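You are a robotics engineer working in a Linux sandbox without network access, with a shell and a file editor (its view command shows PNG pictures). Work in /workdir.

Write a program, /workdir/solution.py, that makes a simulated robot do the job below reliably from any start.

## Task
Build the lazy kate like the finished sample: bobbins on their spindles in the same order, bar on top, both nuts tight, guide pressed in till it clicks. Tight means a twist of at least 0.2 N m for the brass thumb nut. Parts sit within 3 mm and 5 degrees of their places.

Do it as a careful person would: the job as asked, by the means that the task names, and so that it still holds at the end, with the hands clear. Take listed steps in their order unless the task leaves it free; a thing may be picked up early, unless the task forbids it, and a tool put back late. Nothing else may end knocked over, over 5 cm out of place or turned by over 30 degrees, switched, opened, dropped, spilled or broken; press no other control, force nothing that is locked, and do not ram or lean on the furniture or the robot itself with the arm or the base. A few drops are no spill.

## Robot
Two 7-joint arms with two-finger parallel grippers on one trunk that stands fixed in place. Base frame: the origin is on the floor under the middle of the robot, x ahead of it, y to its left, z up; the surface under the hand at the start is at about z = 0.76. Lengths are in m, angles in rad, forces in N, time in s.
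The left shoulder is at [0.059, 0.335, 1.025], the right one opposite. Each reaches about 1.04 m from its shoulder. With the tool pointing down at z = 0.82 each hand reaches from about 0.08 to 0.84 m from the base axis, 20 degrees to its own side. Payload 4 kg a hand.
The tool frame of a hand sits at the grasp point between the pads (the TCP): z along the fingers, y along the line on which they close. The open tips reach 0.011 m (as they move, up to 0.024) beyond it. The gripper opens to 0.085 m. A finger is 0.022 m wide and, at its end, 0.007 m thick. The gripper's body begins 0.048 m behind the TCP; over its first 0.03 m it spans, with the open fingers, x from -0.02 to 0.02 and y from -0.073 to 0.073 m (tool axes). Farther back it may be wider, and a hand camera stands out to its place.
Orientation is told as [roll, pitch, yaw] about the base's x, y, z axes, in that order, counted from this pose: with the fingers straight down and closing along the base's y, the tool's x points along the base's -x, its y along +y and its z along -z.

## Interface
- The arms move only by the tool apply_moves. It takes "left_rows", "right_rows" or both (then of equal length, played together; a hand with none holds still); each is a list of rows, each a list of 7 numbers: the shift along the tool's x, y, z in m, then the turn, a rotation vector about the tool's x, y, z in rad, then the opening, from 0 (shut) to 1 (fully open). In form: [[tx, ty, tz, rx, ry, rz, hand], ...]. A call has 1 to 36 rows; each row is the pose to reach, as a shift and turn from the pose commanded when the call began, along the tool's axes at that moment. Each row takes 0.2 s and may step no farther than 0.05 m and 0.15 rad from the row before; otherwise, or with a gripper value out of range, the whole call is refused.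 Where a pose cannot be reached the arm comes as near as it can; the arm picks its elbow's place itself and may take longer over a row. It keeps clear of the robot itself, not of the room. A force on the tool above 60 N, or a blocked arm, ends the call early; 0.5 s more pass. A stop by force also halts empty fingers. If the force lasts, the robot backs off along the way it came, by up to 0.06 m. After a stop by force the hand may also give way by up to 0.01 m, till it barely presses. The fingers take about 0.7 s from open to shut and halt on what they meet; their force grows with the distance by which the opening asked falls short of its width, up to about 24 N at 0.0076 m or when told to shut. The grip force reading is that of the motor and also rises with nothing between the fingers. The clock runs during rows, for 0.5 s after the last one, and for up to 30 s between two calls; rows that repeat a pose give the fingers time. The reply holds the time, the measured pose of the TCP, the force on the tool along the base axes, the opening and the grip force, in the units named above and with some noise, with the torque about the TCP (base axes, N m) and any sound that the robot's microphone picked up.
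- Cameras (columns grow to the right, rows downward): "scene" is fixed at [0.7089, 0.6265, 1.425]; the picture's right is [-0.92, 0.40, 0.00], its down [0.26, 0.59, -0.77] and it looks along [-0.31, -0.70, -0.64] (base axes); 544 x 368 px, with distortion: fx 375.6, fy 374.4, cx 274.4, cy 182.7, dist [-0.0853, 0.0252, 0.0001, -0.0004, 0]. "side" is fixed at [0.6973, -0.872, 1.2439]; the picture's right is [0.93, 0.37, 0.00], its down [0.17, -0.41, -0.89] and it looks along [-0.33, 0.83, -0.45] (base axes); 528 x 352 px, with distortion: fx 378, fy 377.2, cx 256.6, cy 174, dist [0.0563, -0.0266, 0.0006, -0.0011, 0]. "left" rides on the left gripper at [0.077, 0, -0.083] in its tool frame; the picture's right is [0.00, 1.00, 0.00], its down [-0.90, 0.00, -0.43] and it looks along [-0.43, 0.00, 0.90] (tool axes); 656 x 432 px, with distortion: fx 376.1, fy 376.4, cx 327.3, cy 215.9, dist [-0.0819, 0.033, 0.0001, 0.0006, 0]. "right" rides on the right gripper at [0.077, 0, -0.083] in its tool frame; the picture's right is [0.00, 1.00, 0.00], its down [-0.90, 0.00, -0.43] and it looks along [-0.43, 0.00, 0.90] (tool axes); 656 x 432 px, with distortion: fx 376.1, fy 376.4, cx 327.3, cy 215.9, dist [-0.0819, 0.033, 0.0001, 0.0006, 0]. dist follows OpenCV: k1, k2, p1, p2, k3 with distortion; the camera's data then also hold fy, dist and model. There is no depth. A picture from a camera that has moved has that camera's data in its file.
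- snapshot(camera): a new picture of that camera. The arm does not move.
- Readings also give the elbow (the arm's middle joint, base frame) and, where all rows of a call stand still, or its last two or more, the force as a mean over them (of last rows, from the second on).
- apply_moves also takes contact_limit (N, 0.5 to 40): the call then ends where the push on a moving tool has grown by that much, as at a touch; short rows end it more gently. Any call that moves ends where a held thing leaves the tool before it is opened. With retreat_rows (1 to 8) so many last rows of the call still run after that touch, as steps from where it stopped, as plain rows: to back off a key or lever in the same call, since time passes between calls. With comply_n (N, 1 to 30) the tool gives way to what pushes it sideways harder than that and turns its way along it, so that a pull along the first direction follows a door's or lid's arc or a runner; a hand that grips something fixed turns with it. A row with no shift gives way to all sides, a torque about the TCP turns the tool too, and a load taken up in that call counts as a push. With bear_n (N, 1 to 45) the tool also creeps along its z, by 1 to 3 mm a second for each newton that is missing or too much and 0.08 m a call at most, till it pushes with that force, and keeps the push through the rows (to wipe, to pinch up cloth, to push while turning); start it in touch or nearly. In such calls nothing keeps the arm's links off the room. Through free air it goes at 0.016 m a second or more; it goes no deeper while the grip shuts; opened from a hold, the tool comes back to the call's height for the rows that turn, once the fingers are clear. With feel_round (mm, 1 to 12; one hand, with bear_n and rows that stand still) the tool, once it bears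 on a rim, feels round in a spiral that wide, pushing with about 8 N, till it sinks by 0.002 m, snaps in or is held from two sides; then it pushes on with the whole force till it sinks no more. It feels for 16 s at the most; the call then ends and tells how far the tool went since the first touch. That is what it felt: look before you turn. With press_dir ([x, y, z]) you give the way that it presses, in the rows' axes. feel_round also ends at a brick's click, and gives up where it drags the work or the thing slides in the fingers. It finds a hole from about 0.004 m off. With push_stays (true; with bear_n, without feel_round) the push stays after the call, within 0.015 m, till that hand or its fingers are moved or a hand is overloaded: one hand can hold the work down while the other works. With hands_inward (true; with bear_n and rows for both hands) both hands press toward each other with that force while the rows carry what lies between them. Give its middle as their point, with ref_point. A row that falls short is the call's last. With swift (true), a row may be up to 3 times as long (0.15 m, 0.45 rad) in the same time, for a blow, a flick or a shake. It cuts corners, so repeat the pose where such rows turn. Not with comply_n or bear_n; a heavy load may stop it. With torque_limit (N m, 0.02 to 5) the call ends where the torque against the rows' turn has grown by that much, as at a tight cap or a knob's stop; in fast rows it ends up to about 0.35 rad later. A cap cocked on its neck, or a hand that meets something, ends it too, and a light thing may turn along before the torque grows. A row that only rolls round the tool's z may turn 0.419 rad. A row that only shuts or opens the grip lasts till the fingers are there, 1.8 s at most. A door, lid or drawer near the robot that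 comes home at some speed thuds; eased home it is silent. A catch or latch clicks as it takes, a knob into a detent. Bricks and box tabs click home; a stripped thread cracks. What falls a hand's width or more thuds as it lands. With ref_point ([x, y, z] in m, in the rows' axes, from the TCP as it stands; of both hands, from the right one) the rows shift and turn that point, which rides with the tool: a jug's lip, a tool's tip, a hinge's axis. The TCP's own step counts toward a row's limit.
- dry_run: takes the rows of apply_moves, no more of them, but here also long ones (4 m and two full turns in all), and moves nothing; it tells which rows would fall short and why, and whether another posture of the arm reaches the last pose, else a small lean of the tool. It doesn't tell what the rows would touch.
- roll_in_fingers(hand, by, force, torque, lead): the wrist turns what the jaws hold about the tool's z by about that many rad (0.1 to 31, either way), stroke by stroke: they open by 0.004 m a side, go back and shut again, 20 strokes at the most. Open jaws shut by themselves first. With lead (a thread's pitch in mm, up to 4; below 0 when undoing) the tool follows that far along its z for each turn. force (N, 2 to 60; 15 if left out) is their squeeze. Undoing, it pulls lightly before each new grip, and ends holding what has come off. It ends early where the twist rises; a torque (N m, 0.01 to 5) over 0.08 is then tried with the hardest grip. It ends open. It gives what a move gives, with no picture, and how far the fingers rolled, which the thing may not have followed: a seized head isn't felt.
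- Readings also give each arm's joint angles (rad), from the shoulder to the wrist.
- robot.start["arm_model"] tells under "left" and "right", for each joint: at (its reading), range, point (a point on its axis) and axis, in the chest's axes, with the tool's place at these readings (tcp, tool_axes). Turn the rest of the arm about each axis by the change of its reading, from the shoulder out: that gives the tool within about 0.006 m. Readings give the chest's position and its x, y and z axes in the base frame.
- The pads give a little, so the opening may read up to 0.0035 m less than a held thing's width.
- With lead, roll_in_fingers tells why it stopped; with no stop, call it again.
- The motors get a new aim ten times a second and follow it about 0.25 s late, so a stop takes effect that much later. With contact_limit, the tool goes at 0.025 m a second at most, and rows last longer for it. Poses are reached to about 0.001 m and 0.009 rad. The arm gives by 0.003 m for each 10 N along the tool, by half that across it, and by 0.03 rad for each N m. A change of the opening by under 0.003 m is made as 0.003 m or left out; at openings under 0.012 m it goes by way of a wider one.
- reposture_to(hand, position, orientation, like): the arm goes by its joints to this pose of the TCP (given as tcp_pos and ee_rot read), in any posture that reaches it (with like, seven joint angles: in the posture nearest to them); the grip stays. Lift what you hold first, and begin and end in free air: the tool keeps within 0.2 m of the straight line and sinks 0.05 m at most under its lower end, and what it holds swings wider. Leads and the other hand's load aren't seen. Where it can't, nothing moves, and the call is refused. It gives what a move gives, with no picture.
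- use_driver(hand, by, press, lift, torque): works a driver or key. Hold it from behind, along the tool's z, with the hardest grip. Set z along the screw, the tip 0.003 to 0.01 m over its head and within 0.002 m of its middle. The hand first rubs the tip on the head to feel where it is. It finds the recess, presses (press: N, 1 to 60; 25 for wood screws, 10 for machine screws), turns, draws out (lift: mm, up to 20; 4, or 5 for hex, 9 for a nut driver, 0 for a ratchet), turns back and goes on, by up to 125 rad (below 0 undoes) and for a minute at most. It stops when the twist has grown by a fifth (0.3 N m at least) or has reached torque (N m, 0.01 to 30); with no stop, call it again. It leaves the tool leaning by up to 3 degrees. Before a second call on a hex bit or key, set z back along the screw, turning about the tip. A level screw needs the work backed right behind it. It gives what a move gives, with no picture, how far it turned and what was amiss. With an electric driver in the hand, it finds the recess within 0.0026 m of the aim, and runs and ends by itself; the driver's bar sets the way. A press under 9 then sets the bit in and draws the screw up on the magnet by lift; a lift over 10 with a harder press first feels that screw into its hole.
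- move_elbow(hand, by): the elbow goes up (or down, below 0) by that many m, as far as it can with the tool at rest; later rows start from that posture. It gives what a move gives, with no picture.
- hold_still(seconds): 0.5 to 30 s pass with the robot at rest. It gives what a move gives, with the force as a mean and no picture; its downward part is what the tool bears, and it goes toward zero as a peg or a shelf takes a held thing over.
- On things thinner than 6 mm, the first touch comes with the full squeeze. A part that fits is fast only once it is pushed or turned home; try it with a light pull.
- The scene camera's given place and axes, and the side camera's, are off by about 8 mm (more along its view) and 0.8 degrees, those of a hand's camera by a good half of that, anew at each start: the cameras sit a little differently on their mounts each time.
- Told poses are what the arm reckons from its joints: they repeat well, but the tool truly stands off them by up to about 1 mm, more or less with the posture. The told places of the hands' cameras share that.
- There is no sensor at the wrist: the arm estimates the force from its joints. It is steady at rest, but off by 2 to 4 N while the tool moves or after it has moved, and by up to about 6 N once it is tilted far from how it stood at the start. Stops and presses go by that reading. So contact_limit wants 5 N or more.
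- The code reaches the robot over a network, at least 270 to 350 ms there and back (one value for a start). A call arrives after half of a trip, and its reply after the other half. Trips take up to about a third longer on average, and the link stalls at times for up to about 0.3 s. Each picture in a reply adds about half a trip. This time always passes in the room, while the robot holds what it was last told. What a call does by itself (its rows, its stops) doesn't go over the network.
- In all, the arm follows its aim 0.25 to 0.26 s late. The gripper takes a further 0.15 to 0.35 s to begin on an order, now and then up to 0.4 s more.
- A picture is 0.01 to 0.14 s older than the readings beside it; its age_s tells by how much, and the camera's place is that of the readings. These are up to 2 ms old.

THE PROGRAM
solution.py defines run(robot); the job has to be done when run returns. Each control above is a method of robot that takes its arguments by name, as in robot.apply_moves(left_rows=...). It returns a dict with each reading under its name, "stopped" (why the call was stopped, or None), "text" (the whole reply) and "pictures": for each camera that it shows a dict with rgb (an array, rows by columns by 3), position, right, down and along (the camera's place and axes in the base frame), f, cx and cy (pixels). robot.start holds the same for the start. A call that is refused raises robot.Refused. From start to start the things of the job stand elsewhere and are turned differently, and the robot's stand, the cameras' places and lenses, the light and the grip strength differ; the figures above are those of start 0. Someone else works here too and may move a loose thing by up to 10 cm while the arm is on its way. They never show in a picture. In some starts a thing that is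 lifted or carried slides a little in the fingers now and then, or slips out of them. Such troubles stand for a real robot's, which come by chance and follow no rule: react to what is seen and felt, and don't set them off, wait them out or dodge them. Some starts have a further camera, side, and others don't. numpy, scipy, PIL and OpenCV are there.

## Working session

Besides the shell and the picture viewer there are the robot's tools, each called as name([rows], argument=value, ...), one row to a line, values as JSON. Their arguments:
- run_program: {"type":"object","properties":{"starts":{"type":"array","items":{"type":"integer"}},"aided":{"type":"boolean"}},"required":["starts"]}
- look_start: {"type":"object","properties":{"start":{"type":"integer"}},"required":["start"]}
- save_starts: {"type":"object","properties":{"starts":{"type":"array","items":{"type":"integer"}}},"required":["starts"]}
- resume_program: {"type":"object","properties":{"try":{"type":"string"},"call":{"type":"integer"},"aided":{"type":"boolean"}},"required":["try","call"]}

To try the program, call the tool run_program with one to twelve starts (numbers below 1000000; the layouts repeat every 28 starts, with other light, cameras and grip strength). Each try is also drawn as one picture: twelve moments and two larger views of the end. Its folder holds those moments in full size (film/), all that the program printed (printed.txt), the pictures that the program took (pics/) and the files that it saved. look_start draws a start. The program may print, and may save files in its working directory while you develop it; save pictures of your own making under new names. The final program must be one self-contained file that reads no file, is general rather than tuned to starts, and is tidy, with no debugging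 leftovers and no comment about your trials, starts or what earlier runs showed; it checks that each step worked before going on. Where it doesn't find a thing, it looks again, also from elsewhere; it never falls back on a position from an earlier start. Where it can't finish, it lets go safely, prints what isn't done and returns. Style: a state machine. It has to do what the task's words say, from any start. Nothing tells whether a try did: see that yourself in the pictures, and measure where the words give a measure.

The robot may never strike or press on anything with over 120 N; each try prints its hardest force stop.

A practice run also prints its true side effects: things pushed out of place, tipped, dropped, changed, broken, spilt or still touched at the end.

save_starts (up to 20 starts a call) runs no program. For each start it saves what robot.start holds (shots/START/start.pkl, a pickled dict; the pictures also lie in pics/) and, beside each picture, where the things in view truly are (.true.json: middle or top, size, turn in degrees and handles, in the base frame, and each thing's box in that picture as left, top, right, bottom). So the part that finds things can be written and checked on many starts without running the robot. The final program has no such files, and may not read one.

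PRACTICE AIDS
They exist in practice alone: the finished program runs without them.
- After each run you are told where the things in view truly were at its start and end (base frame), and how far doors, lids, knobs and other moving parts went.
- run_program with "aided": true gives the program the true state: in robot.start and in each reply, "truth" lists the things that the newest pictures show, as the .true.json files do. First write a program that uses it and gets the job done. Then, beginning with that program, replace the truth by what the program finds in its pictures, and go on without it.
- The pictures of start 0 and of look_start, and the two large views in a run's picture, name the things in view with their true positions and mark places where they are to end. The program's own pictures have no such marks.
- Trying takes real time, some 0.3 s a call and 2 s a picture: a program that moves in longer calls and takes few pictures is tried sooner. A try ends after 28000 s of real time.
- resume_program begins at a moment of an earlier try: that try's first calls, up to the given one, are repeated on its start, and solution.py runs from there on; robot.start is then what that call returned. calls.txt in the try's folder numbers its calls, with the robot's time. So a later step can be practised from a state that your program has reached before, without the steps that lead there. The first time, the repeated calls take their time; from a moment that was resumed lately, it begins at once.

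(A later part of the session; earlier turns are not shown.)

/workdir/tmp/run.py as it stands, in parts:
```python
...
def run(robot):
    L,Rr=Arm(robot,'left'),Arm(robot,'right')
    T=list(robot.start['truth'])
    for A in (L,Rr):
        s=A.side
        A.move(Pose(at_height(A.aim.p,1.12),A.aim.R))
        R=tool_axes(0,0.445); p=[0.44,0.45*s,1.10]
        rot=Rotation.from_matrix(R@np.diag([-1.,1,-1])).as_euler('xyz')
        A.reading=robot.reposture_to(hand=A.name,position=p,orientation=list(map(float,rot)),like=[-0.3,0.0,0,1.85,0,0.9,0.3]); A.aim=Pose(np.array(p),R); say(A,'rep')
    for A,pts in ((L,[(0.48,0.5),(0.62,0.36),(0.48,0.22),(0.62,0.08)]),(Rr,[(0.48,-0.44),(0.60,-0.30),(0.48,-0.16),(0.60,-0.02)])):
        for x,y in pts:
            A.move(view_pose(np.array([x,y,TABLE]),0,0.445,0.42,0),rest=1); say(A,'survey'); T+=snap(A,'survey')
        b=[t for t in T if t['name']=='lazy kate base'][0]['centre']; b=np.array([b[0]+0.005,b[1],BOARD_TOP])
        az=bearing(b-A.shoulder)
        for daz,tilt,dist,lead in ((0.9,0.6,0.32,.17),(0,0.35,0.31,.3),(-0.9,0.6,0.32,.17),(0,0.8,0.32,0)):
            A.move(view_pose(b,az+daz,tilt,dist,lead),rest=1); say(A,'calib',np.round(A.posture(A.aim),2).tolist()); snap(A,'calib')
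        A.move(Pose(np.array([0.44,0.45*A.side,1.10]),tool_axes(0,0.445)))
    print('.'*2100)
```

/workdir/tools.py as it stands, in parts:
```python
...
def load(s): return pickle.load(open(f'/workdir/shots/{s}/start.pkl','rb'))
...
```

View /workdir/tmp/m.png

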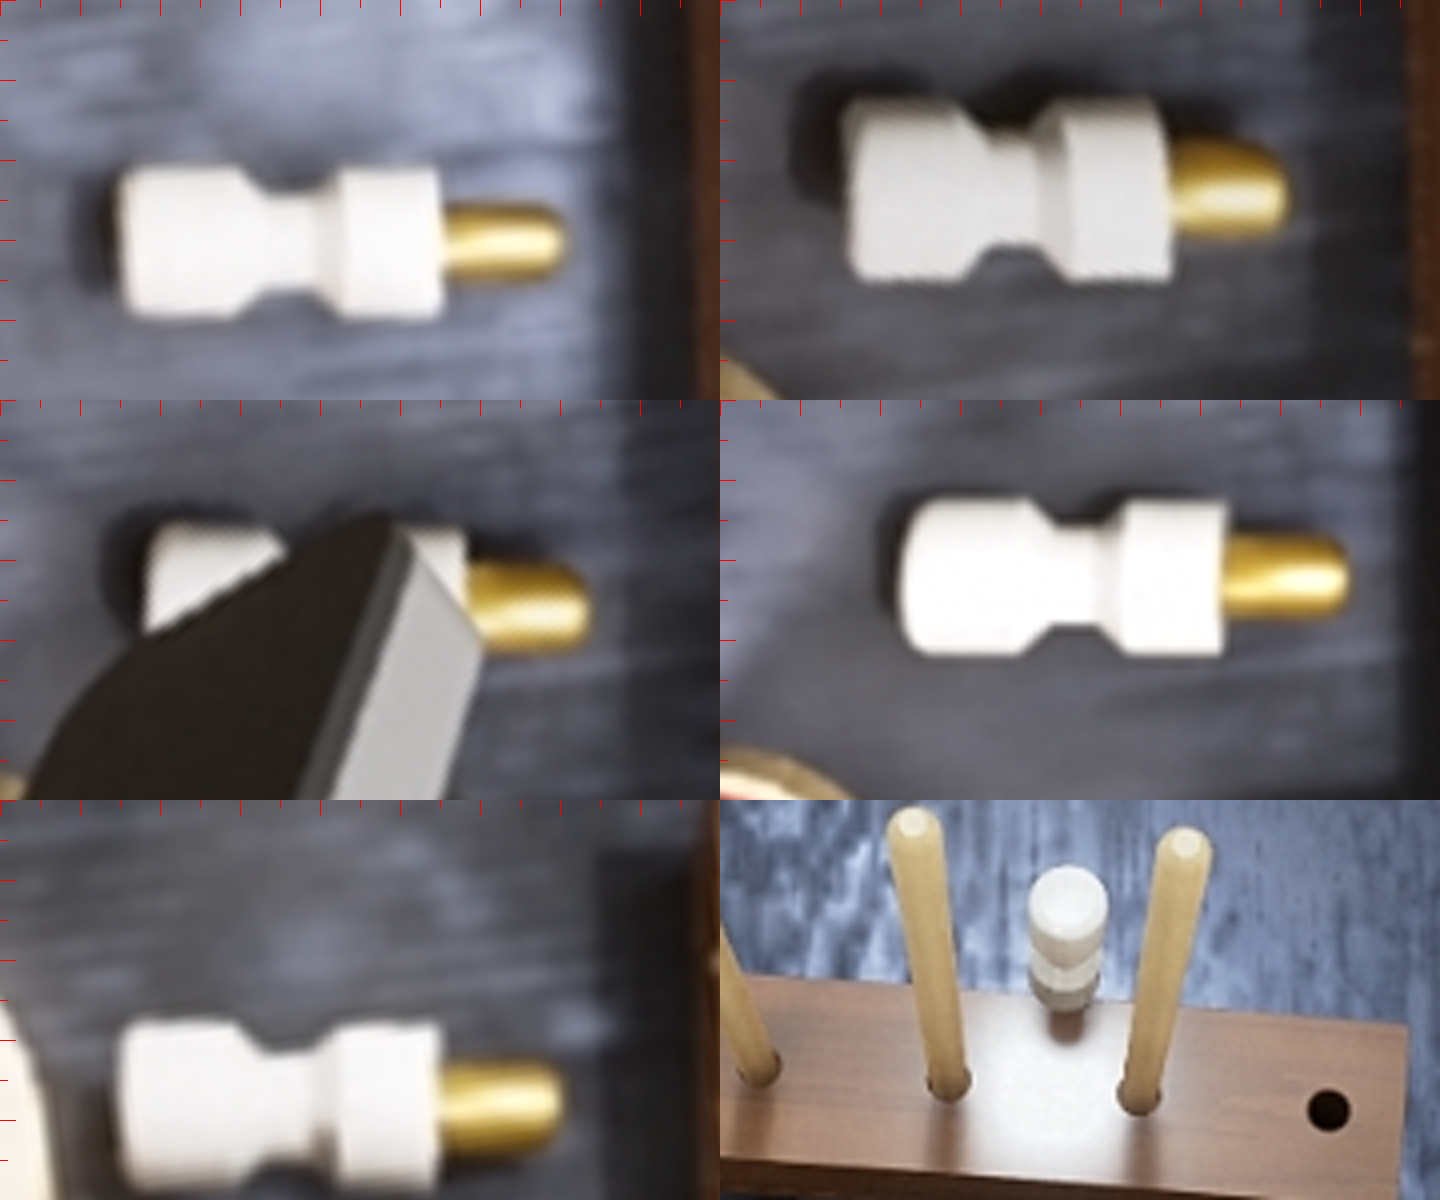

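```bash
cd /workdir && cat > dev/p1_core.py <<'E'
"""Builds the lazy kate: spindles, bobbins, top bar, thumb nuts and thread guide."""
import functools
import itertools
from collections import namedtuple

import cv2
import numpy as np
from scipy.optimize import least_squares
from scipy.spatial.transform import Rotation

# ---------------------------------------------------------------- dimensions (m)

TABLE = 0.760
BOARD = 0.0295
POST, STUD = 0.1075, 0.1345
PITCH, STUD_SPAN, GUIDE_AHEAD = 0.068, 0.115, 0.058
STAND = 0.032

FULL_OPENING = 0.085
UPPER_ARM, FOREARM, WRIST_TO_TCP = 0.4207, 0.3145, 0.3095
CAMERA_PLACE, CAMERA_PITCH = np.array([0.077, 0.0, -0.083]), 0.445

UP = np.array([0.0, 0.0, 1.0])

Pose = namedtuple("Pose", "p R")


class StepFailed(Exception):
    """A step did not have the effect that it should have."""


# ---------------------------------------------------------------- geometry

def norm(v):
    return np.linalg.norm(v, axis=-1)


def unit(v):
    return v / np.maximum(norm(v), 1e-12)[..., None]


def wrap(angle):
    return (angle + np.pi) % (2 * np.pi) - np.pi


def turn(vector):
    return Rotation.from_rotvec(vector).as_matrix()


def turn_of(R):
    return Rotation.from_matrix(R).as_rotvec()


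def heading(angle):
    return np.array([np.cos(angle), np.sin(angle), 0.0])


def bearing(v):
    return float(np.arctan2(v[1], v[0]))


def at_height(p, z):
    return np.array([p[0], p[1], z])


def to_world(pose, points):
    return pose.p + np.asarray(points) @ pose.R.T


def to_local(pose, points):
    return (points - pose.p) @ pose.R


def compose(a, b):
    return Pose(to_world(a, b.p), a.R @ b.R)


def inverse(a):
    return Pose(-a.p @ a.R, a.R.T)


def shifted(pose, shift):
    return Pose(pose.p + shift, pose.R)


def nudged(pose, twist):
    return Pose(pose.p + twist[:3], turn(twist[3:]) @ pose.R)


def turned_about(pose, point, vector):
    R = turn(vector)
    return Pose(point + R @ (pose.p - point), R @ pose.R)


def tool_axes(azimuth, tilt):
    """Fingers pointing down and, by tilt, towards azimuth; jaws level, camera on the upper side."""
    ahead = heading(azimuth)
    x = np.cos(tilt) * ahead + np.sin(tilt) * UP
    z = np.sin(tilt) * ahead - np.cos(tilt) * UP
    return np.column_stack([x, np.cross(z, x), z])


def between(a, b, step, angle_step):
    """Poses after a up to b, evenly spaced."""
    w = turn_of(b.R @ a.R.T)
    n = max(1, int(np.ceil(max(norm(b.p - a.p) / step, norm(w) / angle_step))))
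    return [Pose(a.p + (b.p - a.p) * k / n, turn(w * k / n) @ a.R) for k in range(1, n + 1)]


def along_route(route, step, angle_step):
    return [pose for a, b in zip(route, route[1:]) for pose in between(a, b, step, angle_step)]


E
cat > dev/p2_shapes.py <<'E'
# ---------------------------------------------------------------- shapes

CLOTH, DARK, PINE, BEECH = (70, 78, 100), (60, 35, 20), (240, 212, 160), (220, 188, 130)
BROWN, CREAM, BRASS, WHITE = (175, 115, 80), (245, 232, 210), (215, 180, 70), (235, 232, 228)
STEEL, UNKNOWN = (170, 165, 160), (np.nan, np.nan, np.nan)


class Solid:
    """A box, or a cylinder along z, in the axes of the thing that it belongs to."""

    def __init__(self, low, high, colour, is_round):
        self.centre, self.half = np.add(high, low) / 2, np.abs(np.subtract(high, low)) / 2
        self.colour, self.is_round = np.array(colour, float), is_round

    def distance(self, points):
        q = np.abs(points - self.centre)
        if self.is_round:
            q = np.stack([np.hypot(q[..., 0], q[..., 1]), q[..., 2]], -1) - self.half[1:]
        else:
            q = q - self.half
        return norm(np.maximum(q, 0.0)) + np.minimum(q.max(-1), 0.0)

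    def entry(self, origin, rays):
        """How far each ray runs before it enters; inf where it misses."""
        o = origin - self.centre
        with np.errstate(all="ignore"):
            a, b = (-self.half - o) / rays, (self.half - o) / rays
            near, far = np.minimum(a, b), np.maximum(a, b)
            if self.is_round:
                across = (rays[:, :2] ** 2).sum(1)
                middle = -(rays[:, :2] @ o[:2]) / across
                span = np.sqrt(middle ** 2 - (o[:2] @ o[:2] - self.half[0] ** 2) / across)
                near[:, 0], far[:, 0] = middle - span, middle + span
            near, far = near.max(1), far.min(1)
            return np.where((near <= far) & (near > 0), near, np.inf)

    def edges(self, eye, spacing):
        """Points and directions on every line that may show as an outline from the eye."""
        def line(middle, axis):
            n = int(np.clip(2 * self.half[axis] / spacing, 1, 24))
            along = np.eye(3)[axis]
            return middle + np.outer((2 * np.arange(n) + 1 - n) / n * self.half[axis], along), np.tile(along, (n, 1))

        if self.is_round:
            r, offset = self.half[0], eye - self.centre
            angles = np.linspace(0, 2 * np.pi, int(np.clip(2 * np.pi * r / spacing, 16, 48)), endpoint=False)
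            ring = np.stack([np.cos(angles), np.sin(angles), 0 * angles], 1)
            ends = (-1, 1) if self.half[2] > 1e-4 else (0,)
            lines = [(r * ring + end * self.half[2] * UP, np.cross(UP, ring)) for end in ends]
            if norm(offset[:2]) > r and len(ends) > 1:
                graze = np.arccos(r / norm(offset[:2]))
                lines += [line(r * heading(bearing(offset) + side * graze), 2) for side in (-1, 1)]
        else:
            lines = [line(self.half * np.roll([0, a, b], axis), axis)
                     for axis in range(3) for a in (-1, 1) for b in (-1, 1)]
        return np.vstack([p for p, _ in lines]) + self.centre, np.vstack([d for _, d in lines])

    def surface(self, spacing):
        ticks = [np.linspace(-1, 1, int(np.ceil(2 * h / spacing)) + 1) for h in self.half]
        grid = np.stack(np.meshgrid(*ticks), -1).reshape(-1, 3)
        grid = grid[np.abs(grid).max(1) == 1]
        if self.is_round:
            grid[:, :2] = unit(grid[:, :2]) * np.abs(grid[:, :2]).max(1, keepdims=True)
        return self.centre + grid * self.half


def block(x, y, z, colour=UNKNOWN):
    return Solid(*zip(x, y, z), colour, False)


def rod(radius, z, colour=UNKNOWN, x=0.0, y=0.0):
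    return Solid((x - radius, y - radius, z[0]), (x + radius, y + radius, z[1]), colour, True)


def hole(radius, z, x=0.0, y=0.0):
    return rod(radius, (z - 5e-5, z + 5e-5), DARK, x, y)


SLOTS = (-PITCH, 0.0, PITCH)
STUDS = (-STUD_SPAN, STUD_SPAN)
STAND_SLOTS = (-0.075, -0.025, 0.025, 0.075)
FRAME = [block((-0.078, 0.035), (-0.13, 0.13), (-BOARD, 0.0), PINE),
         *[rod(0.0093, (0.0, POST), BEECH, y=y) for y in STUDS]]
SHAPES = {
    "base": [*FRAME, *[rod(0.003, (POST, STUD), STEEL, y=y) for y in STUDS],
             *[hole(0.0053, 0.0, y=y) for y in SLOTS], hole(0.0053, 0.0, x=-GUIDE_AHEAD)],
    "sample": [*FRAME, rod(0.0095, (0.0, 0.04), WHITE, x=-GUIDE_AHEAD),
               block((-0.013, 0.013), (-0.13, 0.13), (POST, POST + 0.014), BROWN),
               *[rod(0.0135, (POST + 0.014, POST + 0.03), BRASS, y=y) for y in STUDS],
               block((0.0, 0.025), (-0.075, 0.075), (POST + 0.014, 0.16)),
               *[rod(0.026, (0.0, 0.098), y=y) for y in SLOTS]],
    "stand": [block((-0.025, 0.025), (-0.095, 0.095), (-STAND, 0.0), BROWN)],
    "spindle": [rod(0.005, (-0.0715, 0.0715), BEECH), rod(0.003, (-0.074, 0.074), BEECH)],
    "bobbin": [rod(0.026, (0.039, 0.049), CREAM), rod(0.026, (-0.049, -0.039), CREAM),
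               rod(0.0235, (-0.039, 0.039)), hole(0.006, 0.049), hole(0.006, -0.049)],
    "bar": [block((-0.013, 0.013), (-0.13, 0.13), (-0.007, 0.007), BROWN),
            *[hole(0.006, z, y=y) for y in SLOTS for z in (-0.007, 0.007)],
            *[hole(0.0038, z, y=y) for y in STUDS for z in (-0.007, 0.007)]],
    "nut": [rod(0.0133, (-0.004, 0.008), BRASS), rod(0.008, (-0.008, -0.004), BRASS),
            hole(0.003, 0.008), hole(0.003, -0.008)],
    "guide": [rod(0.0095, (0.012, 0.028), WHITE), rod(0.0095, (-0.012, 0.001), WHITE),
              rod(0.006, (0.001, 0.012), WHITE), rod(0.005, (-0.026, -0.012), BRASS),
              rod(0.003, (-0.028, -0.026), BRASS)],
}


def finger_reach(width):
    """How far the fingertips stand beyond the TCP."""
    return 0.024 + 0.057 * (np.sqrt(1 - (width / 0.114 - 0.1) ** 2) - 0.995)


def gripper_shape(width):
    tip, gap = finger_reach(width), width / 2
    shape = [block((-0.02, 0.02), (-0.037, 0.037), (-0.105, -0.048)), rod(0.0375, (-0.14, -0.105)),
             rod(0.046, (-WRIST_TO_TCP, -0.14)), block((-0.055, -0.035), (-0.018, 0.018), (-0.125, -0.085)),
             block((0.062, 0.097), (-0.02, 0.02), (-0.125, -0.088)),
             block((0.04, 0.08), (-0.045, 0.045), (-0.165, -0.14))]
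    for side in (-1, 1):
        shape += [block((-0.011, 0.011), (side * gap, side * (gap + 0.0075)), (tip - 0.02, tip)),
                  block((-0.011, 0.011), (side * gap, side * (gap + 0.0125)), (tip - 0.0375, tip - 0.02)),
                  block((-0.0135, 0.0135), (side * gap, side * (gap + 0.03)), (tip - 0.06, tip - 0.033)),
                  block((-0.0195, 0.0195), (side * 0.012, side * (0.062 + width / 6)), (-0.09, -0.044))]
    return shape


class Thing:
    """Something with a shape and a place."""

    def __init__(self, kind, pose, solids=None):
        self.kind, self.pose = kind, pose
        self.solids = solids or SHAPES[kind]
        self.radius = max(norm(np.abs(s.centre) + s.half) for s in self.solids)
        self.thread = None
        self.placed = False

    def at(self, pose):
        return Thing(self.kind, pose, self.solids)

    def distance(self, points):
        local = to_local(self.pose, points)
        return np.min([s.distance(local) for s in self.solids], axis=0)


def first_hit(things, eye, rays):
    """For each ray the number of the solid that it meets first (-1 for none), and its colour."""
    depth, number = np.full(len(rays), np.inf), np.full(len(rays), -1)
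    colours = []
    for thing in things:
        offset = thing.pose.p - eye
        if norm(offset) > thing.radius and norm(np.cross(rays, offset)).min() > thing.radius:
            colours += [CLOTH] * len(thing.solids)
            continue
        origin, local = to_local(thing.pose, eye), rays @ thing.pose.R
        for solid in thing.solids:
            entry = solid.entry(origin, local)
            number[entry < depth] = len(colours)
            depth = np.minimum(depth, entry)
            colours.append(solid.colour)
    return number, np.array(colours + [CLOTH], float)[number]


E
cat > dev/p3_vision.py <<'E'
# ---------------------------------------------------------------- pictures

Outline = namedtuple("Outline", "points outward contrast solid")
MAP_STEP = 0.002
WORK_AREA = ((0.36, 0.90), (-0.66, 0.72))
UPRIGHT, LYING = np.eye(3), turn([0.0, np.pi / 2, 0.0])


def contrast_weights(difference):
    """Channel weights that tell two colours apart and make little of white glare."""
    return unit(difference - 0.5 * difference.mean(-1, keepdims=True))


def outline_of(thing, eye, others, pixel):
    """The thing's colour edges as they show from the eye; pixel is the angle that one pixel spans."""
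    spacing = 3 * pixel * norm(thing.pose.p - eye)
    lines = [solid.edges(to_local(thing.pose, eye), spacing) for solid in thing.solids]
    owner = np.concatenate([np.full(len(points), i) for i, (points, _) in enumerate(lines)])
    points = np.vstack([points for points, _ in lines])
    rays = unit(to_world(thing.pose, points) - eye)
    across = unit(np.cross(rays, np.vstack([d for _, d in lines]) @ thing.pose.R.T))
    number, colour = first_hit([thing, *others], eye, np.vstack([rays - 0.6 * pixel * across,
                                                                 rays + 0.6 * pixel * across]))
    mine, colour = number.reshape(2, -1) == owner, colour.reshape(2, -1, 3)
    sign = np.where(mine[0], 1.0, -1.0)[:, None]
    difference = sign * (colour[0] - colour[1])
    keep = (mine[0] != mine[1]) & (np.nan_to_num(norm(difference)) > 70)
    return Outline(points[keep], (sign * across)[keep], contrast_weights(difference[keep]), owner[keep])


class View:
    """One picture of a hand camera, freed of distortion."""

    def __init__(self, picture, mount_error, gripper):
        self.K = np.array([[picture["f"], 0, picture["cx"]], [0, picture["fy"], picture["cy"]], [0, 0, 1.0]])
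        self.rgb = cv2.undistort(np.asarray(picture["rgb"]), self.K, np.array(picture["dist"], float))
        self.rgb = self.rgb.astype(np.float32)
        u, _, vt = np.linalg.svd(np.column_stack([picture["right"], picture["down"], picture["along"]]))
        self.told = Pose(np.array(picture["position"], float), u @ vt)
        self.mount_error, self.gripper = mount_error, gripper
        self.pixel = 1 / self.K[0, 0]

    @property
    def camera(self):
        return compose(self.told, Pose(self.mount_error[:3], turn(self.mount_error[3:])))

    def project(self, points):
        q = to_local(self.camera, points) @ self.K.T
        return q[..., :2] / np.maximum(q[..., 2:], 1e-6)

    def contains(self, uv, margin=2):
        return ((uv >= margin) & (uv < np.array(self.rgb.shape[1::-1]) - 1 - margin)).all(-1)

    def sample(self, uv):
        uv = np.clip(uv, -9, 9999).astype(np.float32)
        return cv2.remap(self.rgb, uv[..., 0], uv[..., 1], cv2.INTER_LINEAR, borderMode=cv2.BORDER_REPLICATE)

    @functools.cached_property
    def uncovered(self):
        """Where the picture is not filled by the hand's own fingers."""
        mask = np.ones(self.rgb.shape[:2], np.uint8)
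        for solid in self.gripper.solids:
            points = to_world(self.gripper.pose, solid.surface(0.01))
            points = points[to_local(self.camera, points)[:, 2] > 0.02]
            if len(points) > 2:
                cv2.fillConvexPoly(mask, cv2.convexHull(self.project(points).astype(np.int32)), 0)
        return cv2.erode(mask, np.ones((15, 15), np.uint8), borderValue=0)

    def outline(self, thing, others):
        outline = outline_of(thing, self.camera.p, [self.gripper, *others], self.pixel)
        seen = self.contains(self.project(to_world(thing.pose, outline.points)))
        return Outline(*[field[seen] for field in outline])

    def find_edges(self, pose, outline, reach):
        """Searches across the outline; gives the edge points, their normals and which were found."""
        uv = self.project(to_world(pose, outline.points))
        normal = unit((outline.outward @ self.camera.R)[:, :2])
        steps = np.arange(-reach - 1.0, reach + 1.1, 0.5)
        along = np.array([-1.5, 0.0, 1.5])[:, None, None, None] * (normal[:, ::-1] * [1, -1])[:, None]
        grid = (uv[:, None] + steps[:, None] * normal[:, None] + along).reshape(-1, len(steps), 2)
        level = np.einsum("knsc,nc->kns", self.sample(grid).reshape(3, len(uv), -1, 3), outline.contrast)
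        slopes = level[..., :-2] - level[..., 2:]
        slope = slopes.mean(0)
        a, b, c = slope[:, :-2], slope[:, 1:-1], slope[:, 2:]
        offset = steps[2:-2] + 0.25 * (a - c) / np.minimum(a - 2 * b + c, -1e-6)
        straight = slopes.min(0)[:, 1:-1] > 0.45 * b
        merit = np.where((b >= a) & (b > c) & straight & (b > 7), b, 0) * np.exp(-(steps[2:-2] / (reach + 1)) ** 2)
        best = merit.argmax(1), 
        rows = np.arange(len(uv))
        found = merit[rows, best[0]] > 0
        return uv + np.where(found, offset[rows, best[0]], 0)[:, None] * normal, normal, found


def on_table(shift=0.02, yaw=0.2, height=0.0003, lean=0.001):
    """Spread of the six ways in which a thing at rest may be off its assumed place."""
    return np.diag([shift, shift, height, lean, lean, yaw])


def match(thing, views, others, reach):
    """For each view that shows the thing: its outline points and the edges found for them."""
    matches = []
    for view in views:
        if to_local(view.camera, thing.pose.p)[2] > 0.02 and \
                view.contains(view.project(thing.pose.p), -thing.radius / view.pixel / norm(thing.pose.p - view.camera.p)):
            outline = view.outline(thing, others)
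            if len(outline.points) >= 6:
                matches.append((view, outline, *view.find_edges(thing.pose, outline, reach)))
    return matches


def misfit(pose, matches):
    return np.concatenate([((view.project(to_world(pose, outline.points)) - edge) * normal).sum(1)[found]
                           for view, outline, edge, normal, found in matches])


def fit(thing, views, others, freedom, reaches=(5, 3, 2)):
    """Moves the thing's outline onto the pictures' edges; gives the pose and the share of it that is borne out."""
    x, matches = np.zeros(freedom.shape[1]), []
    for reach in reaches:
        matches = match(thing.at(nudged(thing.pose, freedom @ x)), views, others, reach)
        if sum(m[4].sum() for m in matches) < 8:
            return thing.pose, 0.0
        x = least_squares(lambda v: np.append(misfit(nudged(thing.pose, freedom @ v), matches), v), x,
                          loss="cauchy", f_scale=0.25 * reach, x_scale=0.1, max_nfev=12).x
    pose = nudged(thing.pose, freedom @ x)
    return pose, (np.abs(misfit(pose, matches)) < 1.0).sum() / max(30, sum(len(m[4]) for m in matches))


def candidates(kind, resting, level, views, area, count):
    """Likely places of a thing at rest, from its outline in the plane of that level."""
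    xs, ys = (np.arange(low, high, MAP_STEP) for low, high in area)
    plane = np.stack([*np.meshgrid(xs, ys, indexing="ij"), np.full((len(xs), len(ys)), level)], -1)
    weights = contrast_weights(SHAPES[kind][0].colour - CLOTH).astype(np.float32)
    field, looks = np.zeros((*plane.shape[:2], 2), np.float32), np.zeros(plane.shape[:2], np.float32)
    for view in views:
        uv = view.project(plane).astype(np.float32)
        seen = cv2.remap(view.uncovered, uv, None, cv2.INTER_NEAREST)
        flat = cv2.GaussianBlur(cv2.remap(cv2.blur(view.rgb @ weights, (2, 2)), uv, None, cv2.INTER_LINEAR), (0, 0), 0.8)
        slope = np.stack(np.gradient(flat), -1)
        field += slope / (norm(slope)[..., None] + 6) * seen[..., None]
        looks += seen
    field /= looks[..., None] + 0.7

    thing = Thing(kind, resting)
    outline = outline_of(thing, resting.p + 3 * UP, [], 0.0003)
    points = to_world(resting, outline.points)
    near = np.abs(points[:, 2] - level) < 0.011
    points = (points - resting.p)[near]
    inward = (-outline.outward * np.sign(outline.contrast @ weights)[:, None])[near]
    half = int(norm(points[:, :2]).max() / MAP_STEP) + 2
    is_round = thing.solids[0].is_round and resting.R[2, 2] ** 2 > 0.5
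    yaws = [0.0] if is_round else np.arange(-np.pi, np.pi, 1.5 / half)
    padded = cv2.copyMakeBorder(field, half, half, half, half, cv2.BORDER_CONSTANT)
    best, best_yaw = np.zeros(looks.shape), np.zeros(looks.shape)
    for yaw in yaws:
        R = turn(yaw * UP)
        cells = np.round(points @ R[:2].T / MAP_STEP).astype(int) + half
        pattern = np.zeros((2 * half + 1, 2 * half + 1, 2), np.float32)
        np.add.at(pattern, tuple(cells.T), inward @ R[:2].T / len(points))
        score = cv2.matchTemplate(padded, pattern, cv2.TM_CCORR)
        best_yaw[score > best] = yaw
        best = np.maximum(best, score)
    peaks = np.argwhere((best == cv2.dilate(best, np.ones((9, 9), np.uint8))) & (best > 0.12))
    peaks = sorted(map(tuple, peaks), key=lambda cell: -best[cell])[:count]
    return [(Pose(at_height(plane[cell], resting.p[2]), turn(best_yaw[cell] * UP) @ resting.R), best[cell]) for cell in peaks]


E
cat > dev/lib.py <<'E'
import sys,glob,pickle,time,os; sys.path.insert(0,'/workdir')
from PIL import Image
for _f in sorted(glob.glob('/workdir/dev/p[123]_*.py')): exec(compile(open(_f).read(),_f,'exec'))
def save(im,p='/workdir/tmp/m.png'): Image.fromarray(np.clip(im,0,255).astype(np.uint8)).save(p)
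def tool_pose(r,h): return Pose(np.array(r[h+'_tcp_pos']),Rotation.from_euler('xyz',r[h+'_ee_rot']).as_matrix()@np.diag([-1.,1,-1]))
def load_run(run):
    err={'left':np.zeros(6),'right':np.zeros(6)}; V=[]; T=[]
    for f in sorted(glob.glob(glob.glob(f'/workdir/runs/*{run}')[-1]+'/snap*.pkl')):
        s=pickle.load(open(f,'rb')); h=s['cam']; r=s['read']
        v=View(s['pic'],err[h],Thing('gripper',tool_pose(r,h),gripper_shape(r[h+'_gripper_width']))); v.name=os.path.basename(f)[4:-4]; v.hand=h; v.truth=s['truth']; v.read=r; V.append(v)
        for t in s['truth'] or []:
            if not any(o['name']==t['name'] and o['centre']==t['centre'] for o in T): T.append(t)
    return V,T,err
def overlay(v,things,others=(),k=2,crop=None,reach=2):
    im=cv2.resize(v.rgb,None,fx=k,fy=k,interpolation=cv2.INTER_CUBIC).clip(0,255).astype(np.uint8)
    for t in things:
        for view,o,e,n,f in match(t,[v],[x for x in [*things,*others] if x is not t],reach):
            uv=v.project(to_world(t.pose,o.points)); ok=f&(norm(uv-e)<1)
            for p,g in zip(uv,ok): cv2.circle(im,tuple(np.round(((p+.5)*k-.5)*16).astype(int)),18,(0,255,0) if g else (255,0,0),-1,cv2.LINE_AA,4)
    if crop is not None:
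        c=v.project(crop[0])*k; w,h=crop[1]; im=cv2.getRectSubPix(im,(w,h),tuple(map(float,c)))
    return im
def grid(ims,cols):
    ims=list(ims)
    while len(ims)%cols: ims.append(ims[0]*0)
    return np.vstack([np.hstack(ims[i:i+cols]) for i in range(0,len(ims),cols)])
RUNS=['013_start%d'%i for i in (113,114,116,117,119,120,122,124,126,128,130,139)]
def tru(T,name): return [np.array(t['centre']) for t in T if name in t['name']]
E
cat > tmp/a.py <<'E'
exec(open('/workdir/dev/lib.py').read())
for run in RUNS:
    V,T,err=load_run(run); b=tru(T,'kate base')[0]+[0.0215,0,0]
    for h in ('left','right'):
        t0=time.time()
        vs=[v for v in V if v.hand==h and 'survey' in v.name]
        C=candidates('base',Pose(np.array([0,0,TABLE+BOARD]),UPRIGHT),TABLE+BOARD,vs,WORK_AREA,4); t1=time.time()
        out=[]
        for p,s in C:
            q,sup=fit(Thing('base',p),vs,[],on_table(height=0.005,lean=0.01))
            out.append((((q.p-b)[:2]*1000).round().tolist(),round(bearing(q.R[:,0]),2),round(float(s),2),round(float(sup),2)))
        print(run[-3:],h,out,round(t1-t0,1),round(time.time()-t1,1))
E
python3 tmp/a.py
```

```text
113 left [([3.0, 2.0], -0.0, 0.64, 0.59), ([-40.0, 2.0], 3.14, 0.36, 0.33), ([3.0, 70.0], -0.0, 0.32, 0.26), ([3.0, -66.0], -0.01, 0.32, 0.3)] 6.9 0.7
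113 right [([3.0, -1.0], -0.0, 0.52, 0.77), ([-40.0, -1.0], 3.14, 0.3, 0.46), ([-66.0, -306.0], -3.13, 0.3, 0.21), ([3.0, -69.0], -0.0, 0.27, 0.31)] 7.4 0.5
114 left [([2.0, -1.0], 0.0, 0.56, 0.68), ([-41.0, -1.0], 3.14, 0.32, 0.2), ([2.0, 66.0], 0.0, 0.29, 0.29), ([3.0, -70.0], -0.01, 0.29, 0.27)] 7.1 0.4
114 right [([-6.0, -2.0], 0.01, 0.53, 0.62), ([-47.0, -1.0], 3.14, 0.31, 0.37), ([-4.0, 65.0], 0.0, 0.26, 0.26), ([6.0, -310.0], 0.0, 0.26, 0.23)] 7.0 0.6
116 left [([-2.0, -2.0], 0.0, 0.58, 0.76), ([-45.0, -3.0], -3.14, 0.35, 0.42), ([-2.0, 66.0], 0.0, 0.29, 0.32), ([-57.0, 2.0], 3.05, 0.25, 0.13)] 7.6 0.3
116 right [([2.0, -2.0], 0.01, 0.55, 0.58), ([-41.0, -2.0], 3.14, 0.34, 0.26), ([2.0, 66.0], 0.0, 0.28, 0.25), ([2.0, -71.0], -0.0, 0.27, 0.22)] 7.2 0.5
117 left [([0.0, -6.0], -0.0, 0.63, 0.74), ([-43.0, -8.0], 3.14, 0.36, 0.32), ([-0.0, -73.0], 0.0, 0.33, 0.32), ([-0.0, 64.0], -0.0, 0.33, 0.27)] 6.7 0.4
117 right [([3.0, -1.0], -0.0, 0.46, 0.71), ([-41.0, 2.0], 3.14, 0.3, 0.32), ([-116.0, -265.0], 3.14, 0.28, 0.28), ([-118.0, -197.0], 0.03, 0.26, 0.17)] 6.7 0.4
119 left [([-3.0, 0.0], -0.02, 0.54, 0.56), ([-43.0, 2.0], 3.12, 0.33, 0.36), ([-2.0, 69.0], -0.0, 0.28, 0.22), ([-1.0, -70.0], -0.01, 0.25, 0.27)] 7.9 0.5
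119 right [([3.0, 2.0], 0.0, 0.62, 0.58), ([-38.0, 1.0], -3.14, 0.36, 0.27), ([24.0, -303.0], -0.0, 0.32, 0.33), ([3.0, -66.0], -0.0, 0.32, 0.18)] 7.7 0.5
120 left [([10.0, -1.0], -0.01, 0.5, 0.67), ([-34.0, -0.0], 3.13, 0.3, 0.41), ([9.0, 68.0], -0.01, 0.25, 0.22), ([9.0, -68.0], -0.0, 0.24, 0.35)] 7.7 0.4
120 right [([-1.0, -3.0], 0.0, 0.55, 0.57), ([-40.0, -4.0], -3.14, 0.32, 0.26), ([-22.0, -309.0], -3.14, 0.32, 0.47), ([3.0, -71.0], 0.02, 0.3, 0.17)] 8.0 0.6
122 left [([0.0, -1.0], -0.0, 0.64, 0.65), ([-43.0, -3.0], -3.14, 0.37, 0.23), ([0.0, -69.0], -0.0, 0.31, 0.34), ([0.0, 68.0], -0.0, 0.31, 0.27)] 8.0 0.6
122 right [([-1.0, 2.0], -0.01, 0.59, 0.63), ([-45.0, 3.0], 3.13, 0.35, 0.3), ([-1.0, 68.0], -0.01, 0.31, 0.26), ([-2.0, -66.0], -0.01, 0.3, 0.25)] 7.5 0.6
124 left [([2.0, -1.0], -0.01, 0.53, 0.59), ([-41.0, -2.0], -3.13, 0.31, 0.34), ([4.0, -71.0], -0.0, 0.25, 0.19), ([3.0, 66.0], 0.0, 0.24, 0.14)] 6.5 0.4
124 right [([-3.0, 3.0], -0.0, 0.55, 0.62), ([-44.0, 5.0], 3.13, 0.33, 0.25), ([16.0, -296.0], -0.01, 0.3, 0.22), ([1.0, -66.0], 0.02, 0.27, 0.21)] 8.0 0.6
126 left [([5.0, -4.0], -0.0, 0.6, 0.55), ([-37.0, -7.0], -3.14, 0.36, 0.22), ([6.0, 63.0], -0.0, 0.3, 0.18), ([8.0, -73.0], 0.0, 0.28, 0.2)] 7.4 0.7
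126 right [([4.0, 5.0], -0.0, 0.56, 0.65), ([-36.0, 5.0], 3.13, 0.33, 0.36), ([24.0, -300.0], 0.0, 0.31, 0.32), ([-17.0, -300.0], 3.12, 0.3, 0.29)] 8.2 0.5
128 left [([-1.0, 3.0], 0.0, 0.54, 0.52), ([-44.0, 3.0], -3.13, 0.32, 0.24), ([-2.0, 70.0], 0.01, 0.25, 0.18), ([1.0, -67.0], 0.0, 0.25, 0.26)] 8.1 0.6
128 right [([-0.0, -2.0], -0.0, 0.6, 0.61), ([-41.0, -0.0], 3.14, 0.36, 0.26), ([20.0, -307.0], -0.0, 0.31, 0.28), ([-24.0, -308.0], -3.13, 0.3, 0.24)] 6.6 0.7
130 left [([-0.0, -2.0], 0.0, 0.63, 0.74), ([-43.0, -6.0], -3.14, 0.37, 0.29), ([-1.0, -70.0], 0.0, 0.32, 0.28), ([-1.0, 66.0], 0.0, 0.28, 0.25)] 8.0 0.6
130 right [([-1.0, -3.0], -0.0, 0.61, 0.65), ([-44.0, -2.0], 3.14, 0.36, 0.37), ([-25.0, -308.0], 3.14, 0.31, 0.25), ([-2.0, -70.0], -0.0, 0.31, 0.19)] 7.8 0.6
139 left [([-3.0, 8.0], 0.01, 0.42, 0.47), ([-47.0, 18.0], -3.14, 0.29, 0.22), ([-7.0, -57.0], -0.0, 0.24, 0.2), ([-2.0, 75.0], -0.0, 0.23, 0.2)] 6.8 0.4
139 right [([7.0, -3.0], -0.0, 0.45, 0.6), ([-36.0, -2.0], 3.14, 0.3, 0.27), ([27.0, -309.0], 0.0, 0.27, 0.45), ([-19.0, -310.0], -3.12, 0.27, 0.22)] 7.0 0.7
```

```bash
cd /workdir && cat >> dev/p3_vision.py <<'E'
def calibrate(mount_error, base, views):
    """Finds how the camera sits on its mount from views of the base; gives the base's pose and the share borne out."""
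    spread = np.array([0.005] * 3 + [0.009] * 3)
    freedom = on_table()

    def place(x):
        mount_error[:] = spread * x[:6]
        return nudged(base.pose, freedom @ x[6:])

    singly = [fit(base, [view], [], on_table(height=0.005, lean=0.01), (14, 7, 3, 2)) for view in views]
    matches = [m for view, (pose, share) in zip(views, singly) if share > 0.45
               for m in match(base.at(pose), [view], [], 2)]
    if len(matches) < 3:
        return base.pose, 0.0
    x = np.append(mount_error / spread, np.zeros(6))
    for scale in (2.0, 0.5, 0.3):
        x = least_squares(lambda v: np.append(misfit(place(v), matches), v), x, loss="cauchy", f_scale=scale).x
        matches = match(base.at(place(x)), views, [], 2)
    return place(x), (np.abs(misfit(place(x), matches)) < 1.0).sum() / sum(len(m[4]) for m in matches)


E
cat > tmp/a.py <<'E'
exec(open('/workdir/dev/lib.py').read())
np.set_printoptions(precision=2,suppress=True,linewidth=200)
E={}
for run in RUNS:
    V,T,err=load_run(run); b=tru(T,'kate base')[0]+[0.0215,0,0]; b[2]=TABLE+BOARD
    for h in ('left','right'):
        t0=time.time()
        vs=[v for v in V if v.hand==h]
        q,s=calibrate(err[h],Thing('base',Pose(b+[0.004,-0.004,0],UPRIGHT)),vs)
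        M=match(Thing('base',q),vs,[],2)
        st=[]
        for ids in ([0],[1,2],[3,4],[5,6,7,8]):
            r=np.concatenate([((v.project(to_world(q,o.points))-e)*n).sum(1)[f&np.isin(o.solid,ids)] for v,o,e,n,f in M]); st.append((round(np.median(r),2),round(np.median(abs(r)),2)))
        print(run[-3:],h[0],(q.p-b)*1000,round(bearing(q.R[:,0]),4),round(s,2),err[h]*1000,np.array(st).ravel(),round(time.time()-t0,1))
    E[run]=(err,q)
pickle.dump({k:(e,tuple(q)) for k,(e,q) in E.items()},open('tmp/cal.pkl','wb'))
save(grid([overlay(v,[Thing('base',q)],k=2,crop=(q.p,(800,600))) for v in V[11:15]],2))
E
python3 tmp/a.py
```

```text
113 l [-0.75 -0.14  0.28] 0.001 0.77 [ -0.33  -0.78  -0.11 -13.74   6.83  -4.34] [-0.09  0.19  0.16  0.18  0.63  0.67  0.68  0.68] 1.1
113 r [-1.1  -0.34 -0.19] 0.0004 0.82 [-2.94  1.62  6.94 -6.06  5.41 -1.32] [-0.03  0.2   0.25  0.29  0.37  0.49  0.58  0.58] 1.1
114 l [-0.62 -0.67  0.17] -0.0002 0.82 [-1.13 -1.37 -4.76 -9.03  1.69 -0.96] [-0.04  0.25  0.24  0.26  0.77  0.77  0.45  0.45] 1.0
114 r [-0.65 -0.66  0.04] -0.0004 0.83 [-1.22 -4.14  4.75  2.48 -2.62  4.08] [0.   0.19 0.23 0.25 0.31 0.36 0.48 0.48] 0.9
116 l [-0.21  1.04  0.  ] 0.0008 0.83 [-2.26 -1.4  -2.15  2.02 -1.99  2.37] [-0.    0.15  0.32  0.32  0.4   0.49  0.4   0.4 ] 1.0
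116 r [-0.28 -0.48  0.11] -0.0002 0.84 [-0.11 -0.04  9.41 -6.68 -6.36  6.41] [-0.07  0.2   0.25  0.28  0.57  0.69  0.54  0.54] 1.1
117 l [ 0.42 -0.59  0.39] 0.0002 0.79 [-3.01  0.83 -0.42  2.25 -6.39 -0.3 ] [-0.1   0.23  0.12  0.18  0.56  0.61  0.66  0.66] 1.0
117 r [-0.87 -0.47 -0.33] 0.0 0.85 [ 0.2   1.69 12.57 -6.6  -1.95  3.93] [-0.06  0.26  0.23  0.28  0.65  0.69  0.53  0.53] 1.0
119 l [ 0.07 -0.87  0.17] 0.0016 0.82 [  2.05  -0.64   4.12   1.56   4.31 -15.73] [0.02 0.26 0.23 0.26 0.32 0.38 0.47 0.47] 1.0
119 r [ 0.25 -0.42 -0.84] 0.0021 0.72 [0.14 2.32 0.97 0.33 3.62 1.73] [-0.08  0.21  0.13  0.26  0.67  0.76  0.83  0.83] 1.1
120 l [0.79 0.13 1.04] -0.0 0.78 [ 0.85  3.34  7.05 -5.95  8.7  -0.79] [-0.03  0.25  0.14  0.24  0.53  0.59  0.66  0.66] 0.7
120 r [ 0.71 -0.42  0.62] -0.0001 0.74 [-4.43 -1.37  5.   -0.73  1.41  4.  ] [-0.03  0.26  0.12  0.27  0.42  0.52  0.71  0.71] 0.9
122 l [ 0.03  0.74 -0.6 ] 0.0014 0.81 [-1.28  0.82  0.79 -0.75 -0.97 -4.65] [0.02 0.31 0.22 0.3  0.22 0.6  0.44 0.44] 1.2
122 r [-0.34 -0.09 -0.14] -0.0014 0.8 [ 0.8  -0.42 -3.17  3.14  3.26 -5.87] [-0.05  0.22  0.17  0.27  0.65  0.7   0.55  0.55] 1.1
124 l [ 0.8  -0.6   0.39] -0.0005 0.82 [ 2.02  3.15 -7.52  4.2  -3.58 -5.86] [-0.05  0.25  0.2   0.24  0.63  0.66  0.64  0.64] 1.1
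124 r [ 0.35 -1.07 -0.11] -0.0022 0.82 [ 0.45 -3.19 -9.47 -0.68  5.65  6.66] [0.01 0.17 0.21 0.26 0.42 0.5  0.55 0.55] 1.0
126 l [-0.8  -0.51  0.89] -0.0011 0.76 [-0.04  3.77 -0.6  -3.43 -9.66  3.07] [-0.05  0.24  0.15  0.21  0.5   0.51  0.77  0.77] 1.3
126 r [-0.34  0.88 -0.8 ] 0.0006 0.83 [ 3.69 -0.15  3.71 -8.26  3.16 -4.47] [-0.04  0.27  0.21  0.24  0.48  0.53  0.56  0.56] 1.1
128 l [-0.5   0.99 -0.64] 0.0013 0.76 [ 0.7  -2.75 -0.4  -2.    0.69  8.91] [-0.01  0.26  0.16  0.24  0.22  0.29  0.6   0.6 ] 1.2
128 r [-0.9   0.19 -0.54] -0.0003 0.74 [-3.89 -2.83 -2.36 -7.47  4.05  0.91] [-0.09  0.27  0.16  0.2   0.56  0.66  0.74  0.74] 1.1
130 l [-0.28  1.54 -0.02] 0.0019 0.84 [-3.84 -0.11 -0.27 -1.09  0.39 -2.85] [-0.04  0.24  0.26  0.29  0.81  0.81  0.55  0.55] 0.7
130 r [ 1.13 -0.52  1.21] -0.0001 0.72 [-2.45 -1.25  2.74  4.12  1.76 -4.06] [-0.09  0.25  0.08  0.21  0.68  0.71  0.94  0.94] 0.8
139 l [-0.2   0.72  0.07] 0.002 0.77 [  3.72  -0.36 -13.47   2.21   3.51  -4.73] [-0.04  0.3   0.16  0.23  0.31  0.46  0.58  0.58] 1.0
139 r [ 1.23  0.16 -0.72] 0.001 0.74 [  2.12   0.79  -8.62 -11.27 -11.1   -3.48] [0.02 0.29 0.16 0.32 0.36 0.44 0.66 0.66] 1.3
```

View /workdir/tmp/m.png

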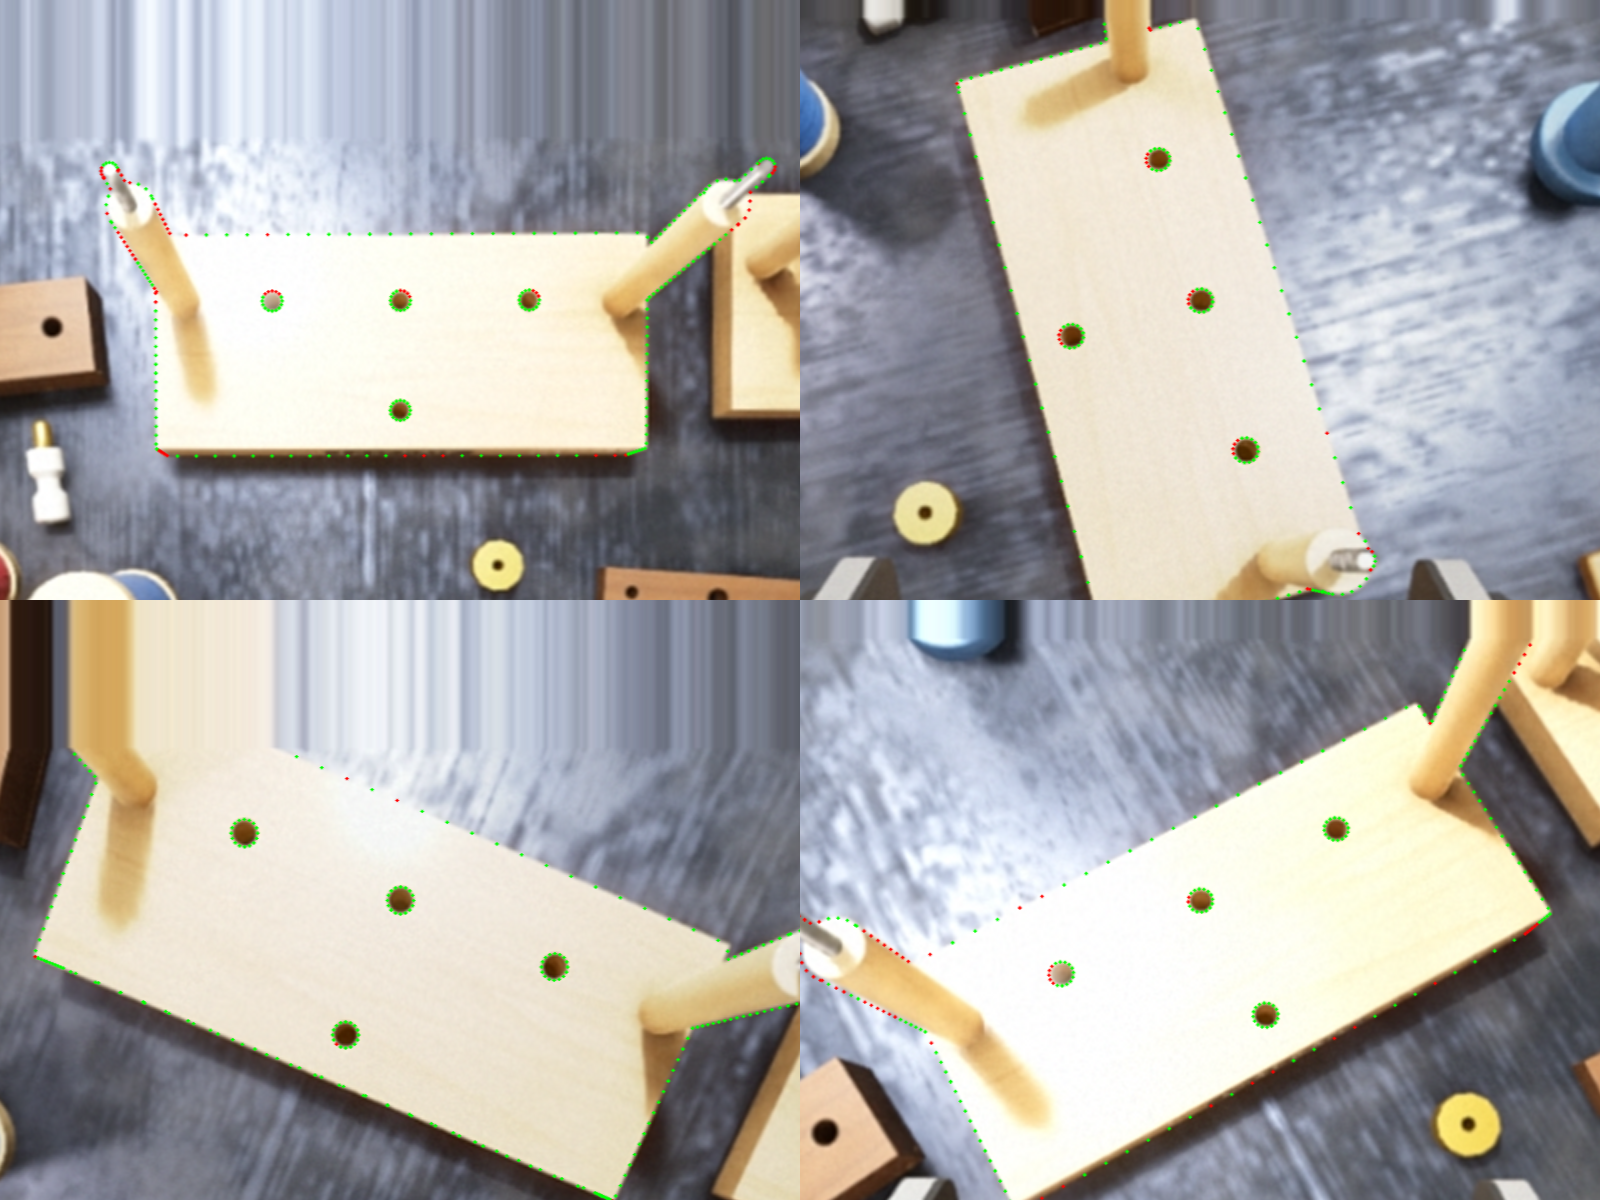

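```bash
cd /workdir && cat > tmp/a.py <<'E'
exec(open('/workdir/dev/lib.py').read())
np.set_printoptions(precision=2,suppress=True,linewidth=200)
import collections
G=collections.defaultdict(list); E={}; D=[]
for run in RUNS:
    V,T,err=load_run(run); b=tru(T,'kate base')[0]+[0.0215,0,0]; b[2]=TABLE+BOARD
    for h in ('left','right'):
        vs=[v for v in V if v.hand==h]
        q,s=calibrate(err[h],Thing('base',Pose(b+[0.004,-0.004,0],UPRIGHT)),vs); D.append([*((q.p-b)*1000),s])
        for v,o,e,n,f in match(Thing('base',q),vs,[],2):
            P=to_world(q,o.points); r=-((v.project(P)-e)*n).sum(1)*to_local(v.camera,P)[:,2]*v.pixel*1000
            for p,w,ri,fi,si in zip(o.points,o.outward,r,f,o.solid):
                if not fi: continue
                if si==0:
                    lo,hi=SHAPES['base'][0].centre-SHAPES['base'][0].half,SHAPES['base'][0].centre+SHAPES['base'][0].half
                    key='board '+''.join('-' if abs(p[k]-lo[k])<1e-6 else '+' if abs(p[k]-hi[k])<1e-6 else '.' for k in range(3))
                else: key='solid %d'%si
                G[key].append([*w,1,ri])
    E[run]=(err,tuple(q))
pickle.dump(E,open('tmp/cal.pkl','wb'))
for k in sorted(G):
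    a=np.array(G[k])
    if k[0]=='b': print(k,len(a),'out mm',np.median(a[:,4]).round(2),'mean normal',a[:,:3].mean(0))
    else: print(k,len(a),'dx dy dz dr',least_squares(lambda x:np.append(a[:,:4]@x-a[:,4],0.3*x),np.zeros(4),loss='cauchy',f_scale=0.3).x)
D=np.array(D); print(D.mean(0),D.std(0))
E
sed -i 's/hole(0.0053, 0.0, y=y)/hole(0.0049, 0.0, y=y)/; s/hole(0.0053, 0.0, x=/hole(0.0049, 0.0, x=/; s/rod(0.0093, (0.0, POST)/rod(0.009, (0.0, POST)/' dev/p2_shapes.py; python3 tmp/a.py
```

```text
board ++. 80 out mm -0.25 mean normal [0.55 0.71 0.  ]
board +-. 34 out mm 0.53 mean normal [ 0.33 -0.7   0.  ]
board +.+ 2947 out mm 0.04 mean normal [ 0.93 -0.    0.35]
board -+. 709 out mm -0.36 mean normal [-0.95  0.18 -0.  ]
board --. 825 out mm -0.24 mean normal [-0.94 -0.21 -0.  ]
board -.+ 1499 out mm 0.12 mean normal [-1.   -0.    0.07]
board -.- 1467 out mm -0.74 mean normal [-0.99 -0.   -0.1 ]
board .++ 2131 out mm 0.05 mean normal [-0.    0.91  0.37]
board .+- 122 out mm -0.57 mean normal [-0.    0.99 -0.08]
board .-+ 2204 out mm 0.06 mean normal [-0.   -0.91  0.38]
board .-- 123 out mm -1.45 mean normal [ 0.   -0.98 -0.16]
solid 1 3184 dx dy dz dr [ 0.03  0.   -0.27  0.17]
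solid 2 3196 dx dy dz dr [ 0.04 -0.   -0.33  0.1 ]
solid 3 1256 dx dy dz dr [-0.13  0.02 -0.44 -0.09]
solid 4 1104 dx dy dz dr [-0.29  0.02  0.52 -0.68]
solid 5 2259 dx dy dz dr [ 0.02  0.07  0.02 -0.15]
solid 6 2288 dx dy dz dr [-0.01  0.05 -0.06 -0.12]
solid 7 2262 dx dy dz dr [ 0.03  0.03 -0.14 -0.14]
solid 8 2497 dx dy dz dr [ 0.02  0.05  0.   -0.13]
[-0.12 -0.05 -0.05  0.81] [0.67 0.66 0.51 0.02]
```

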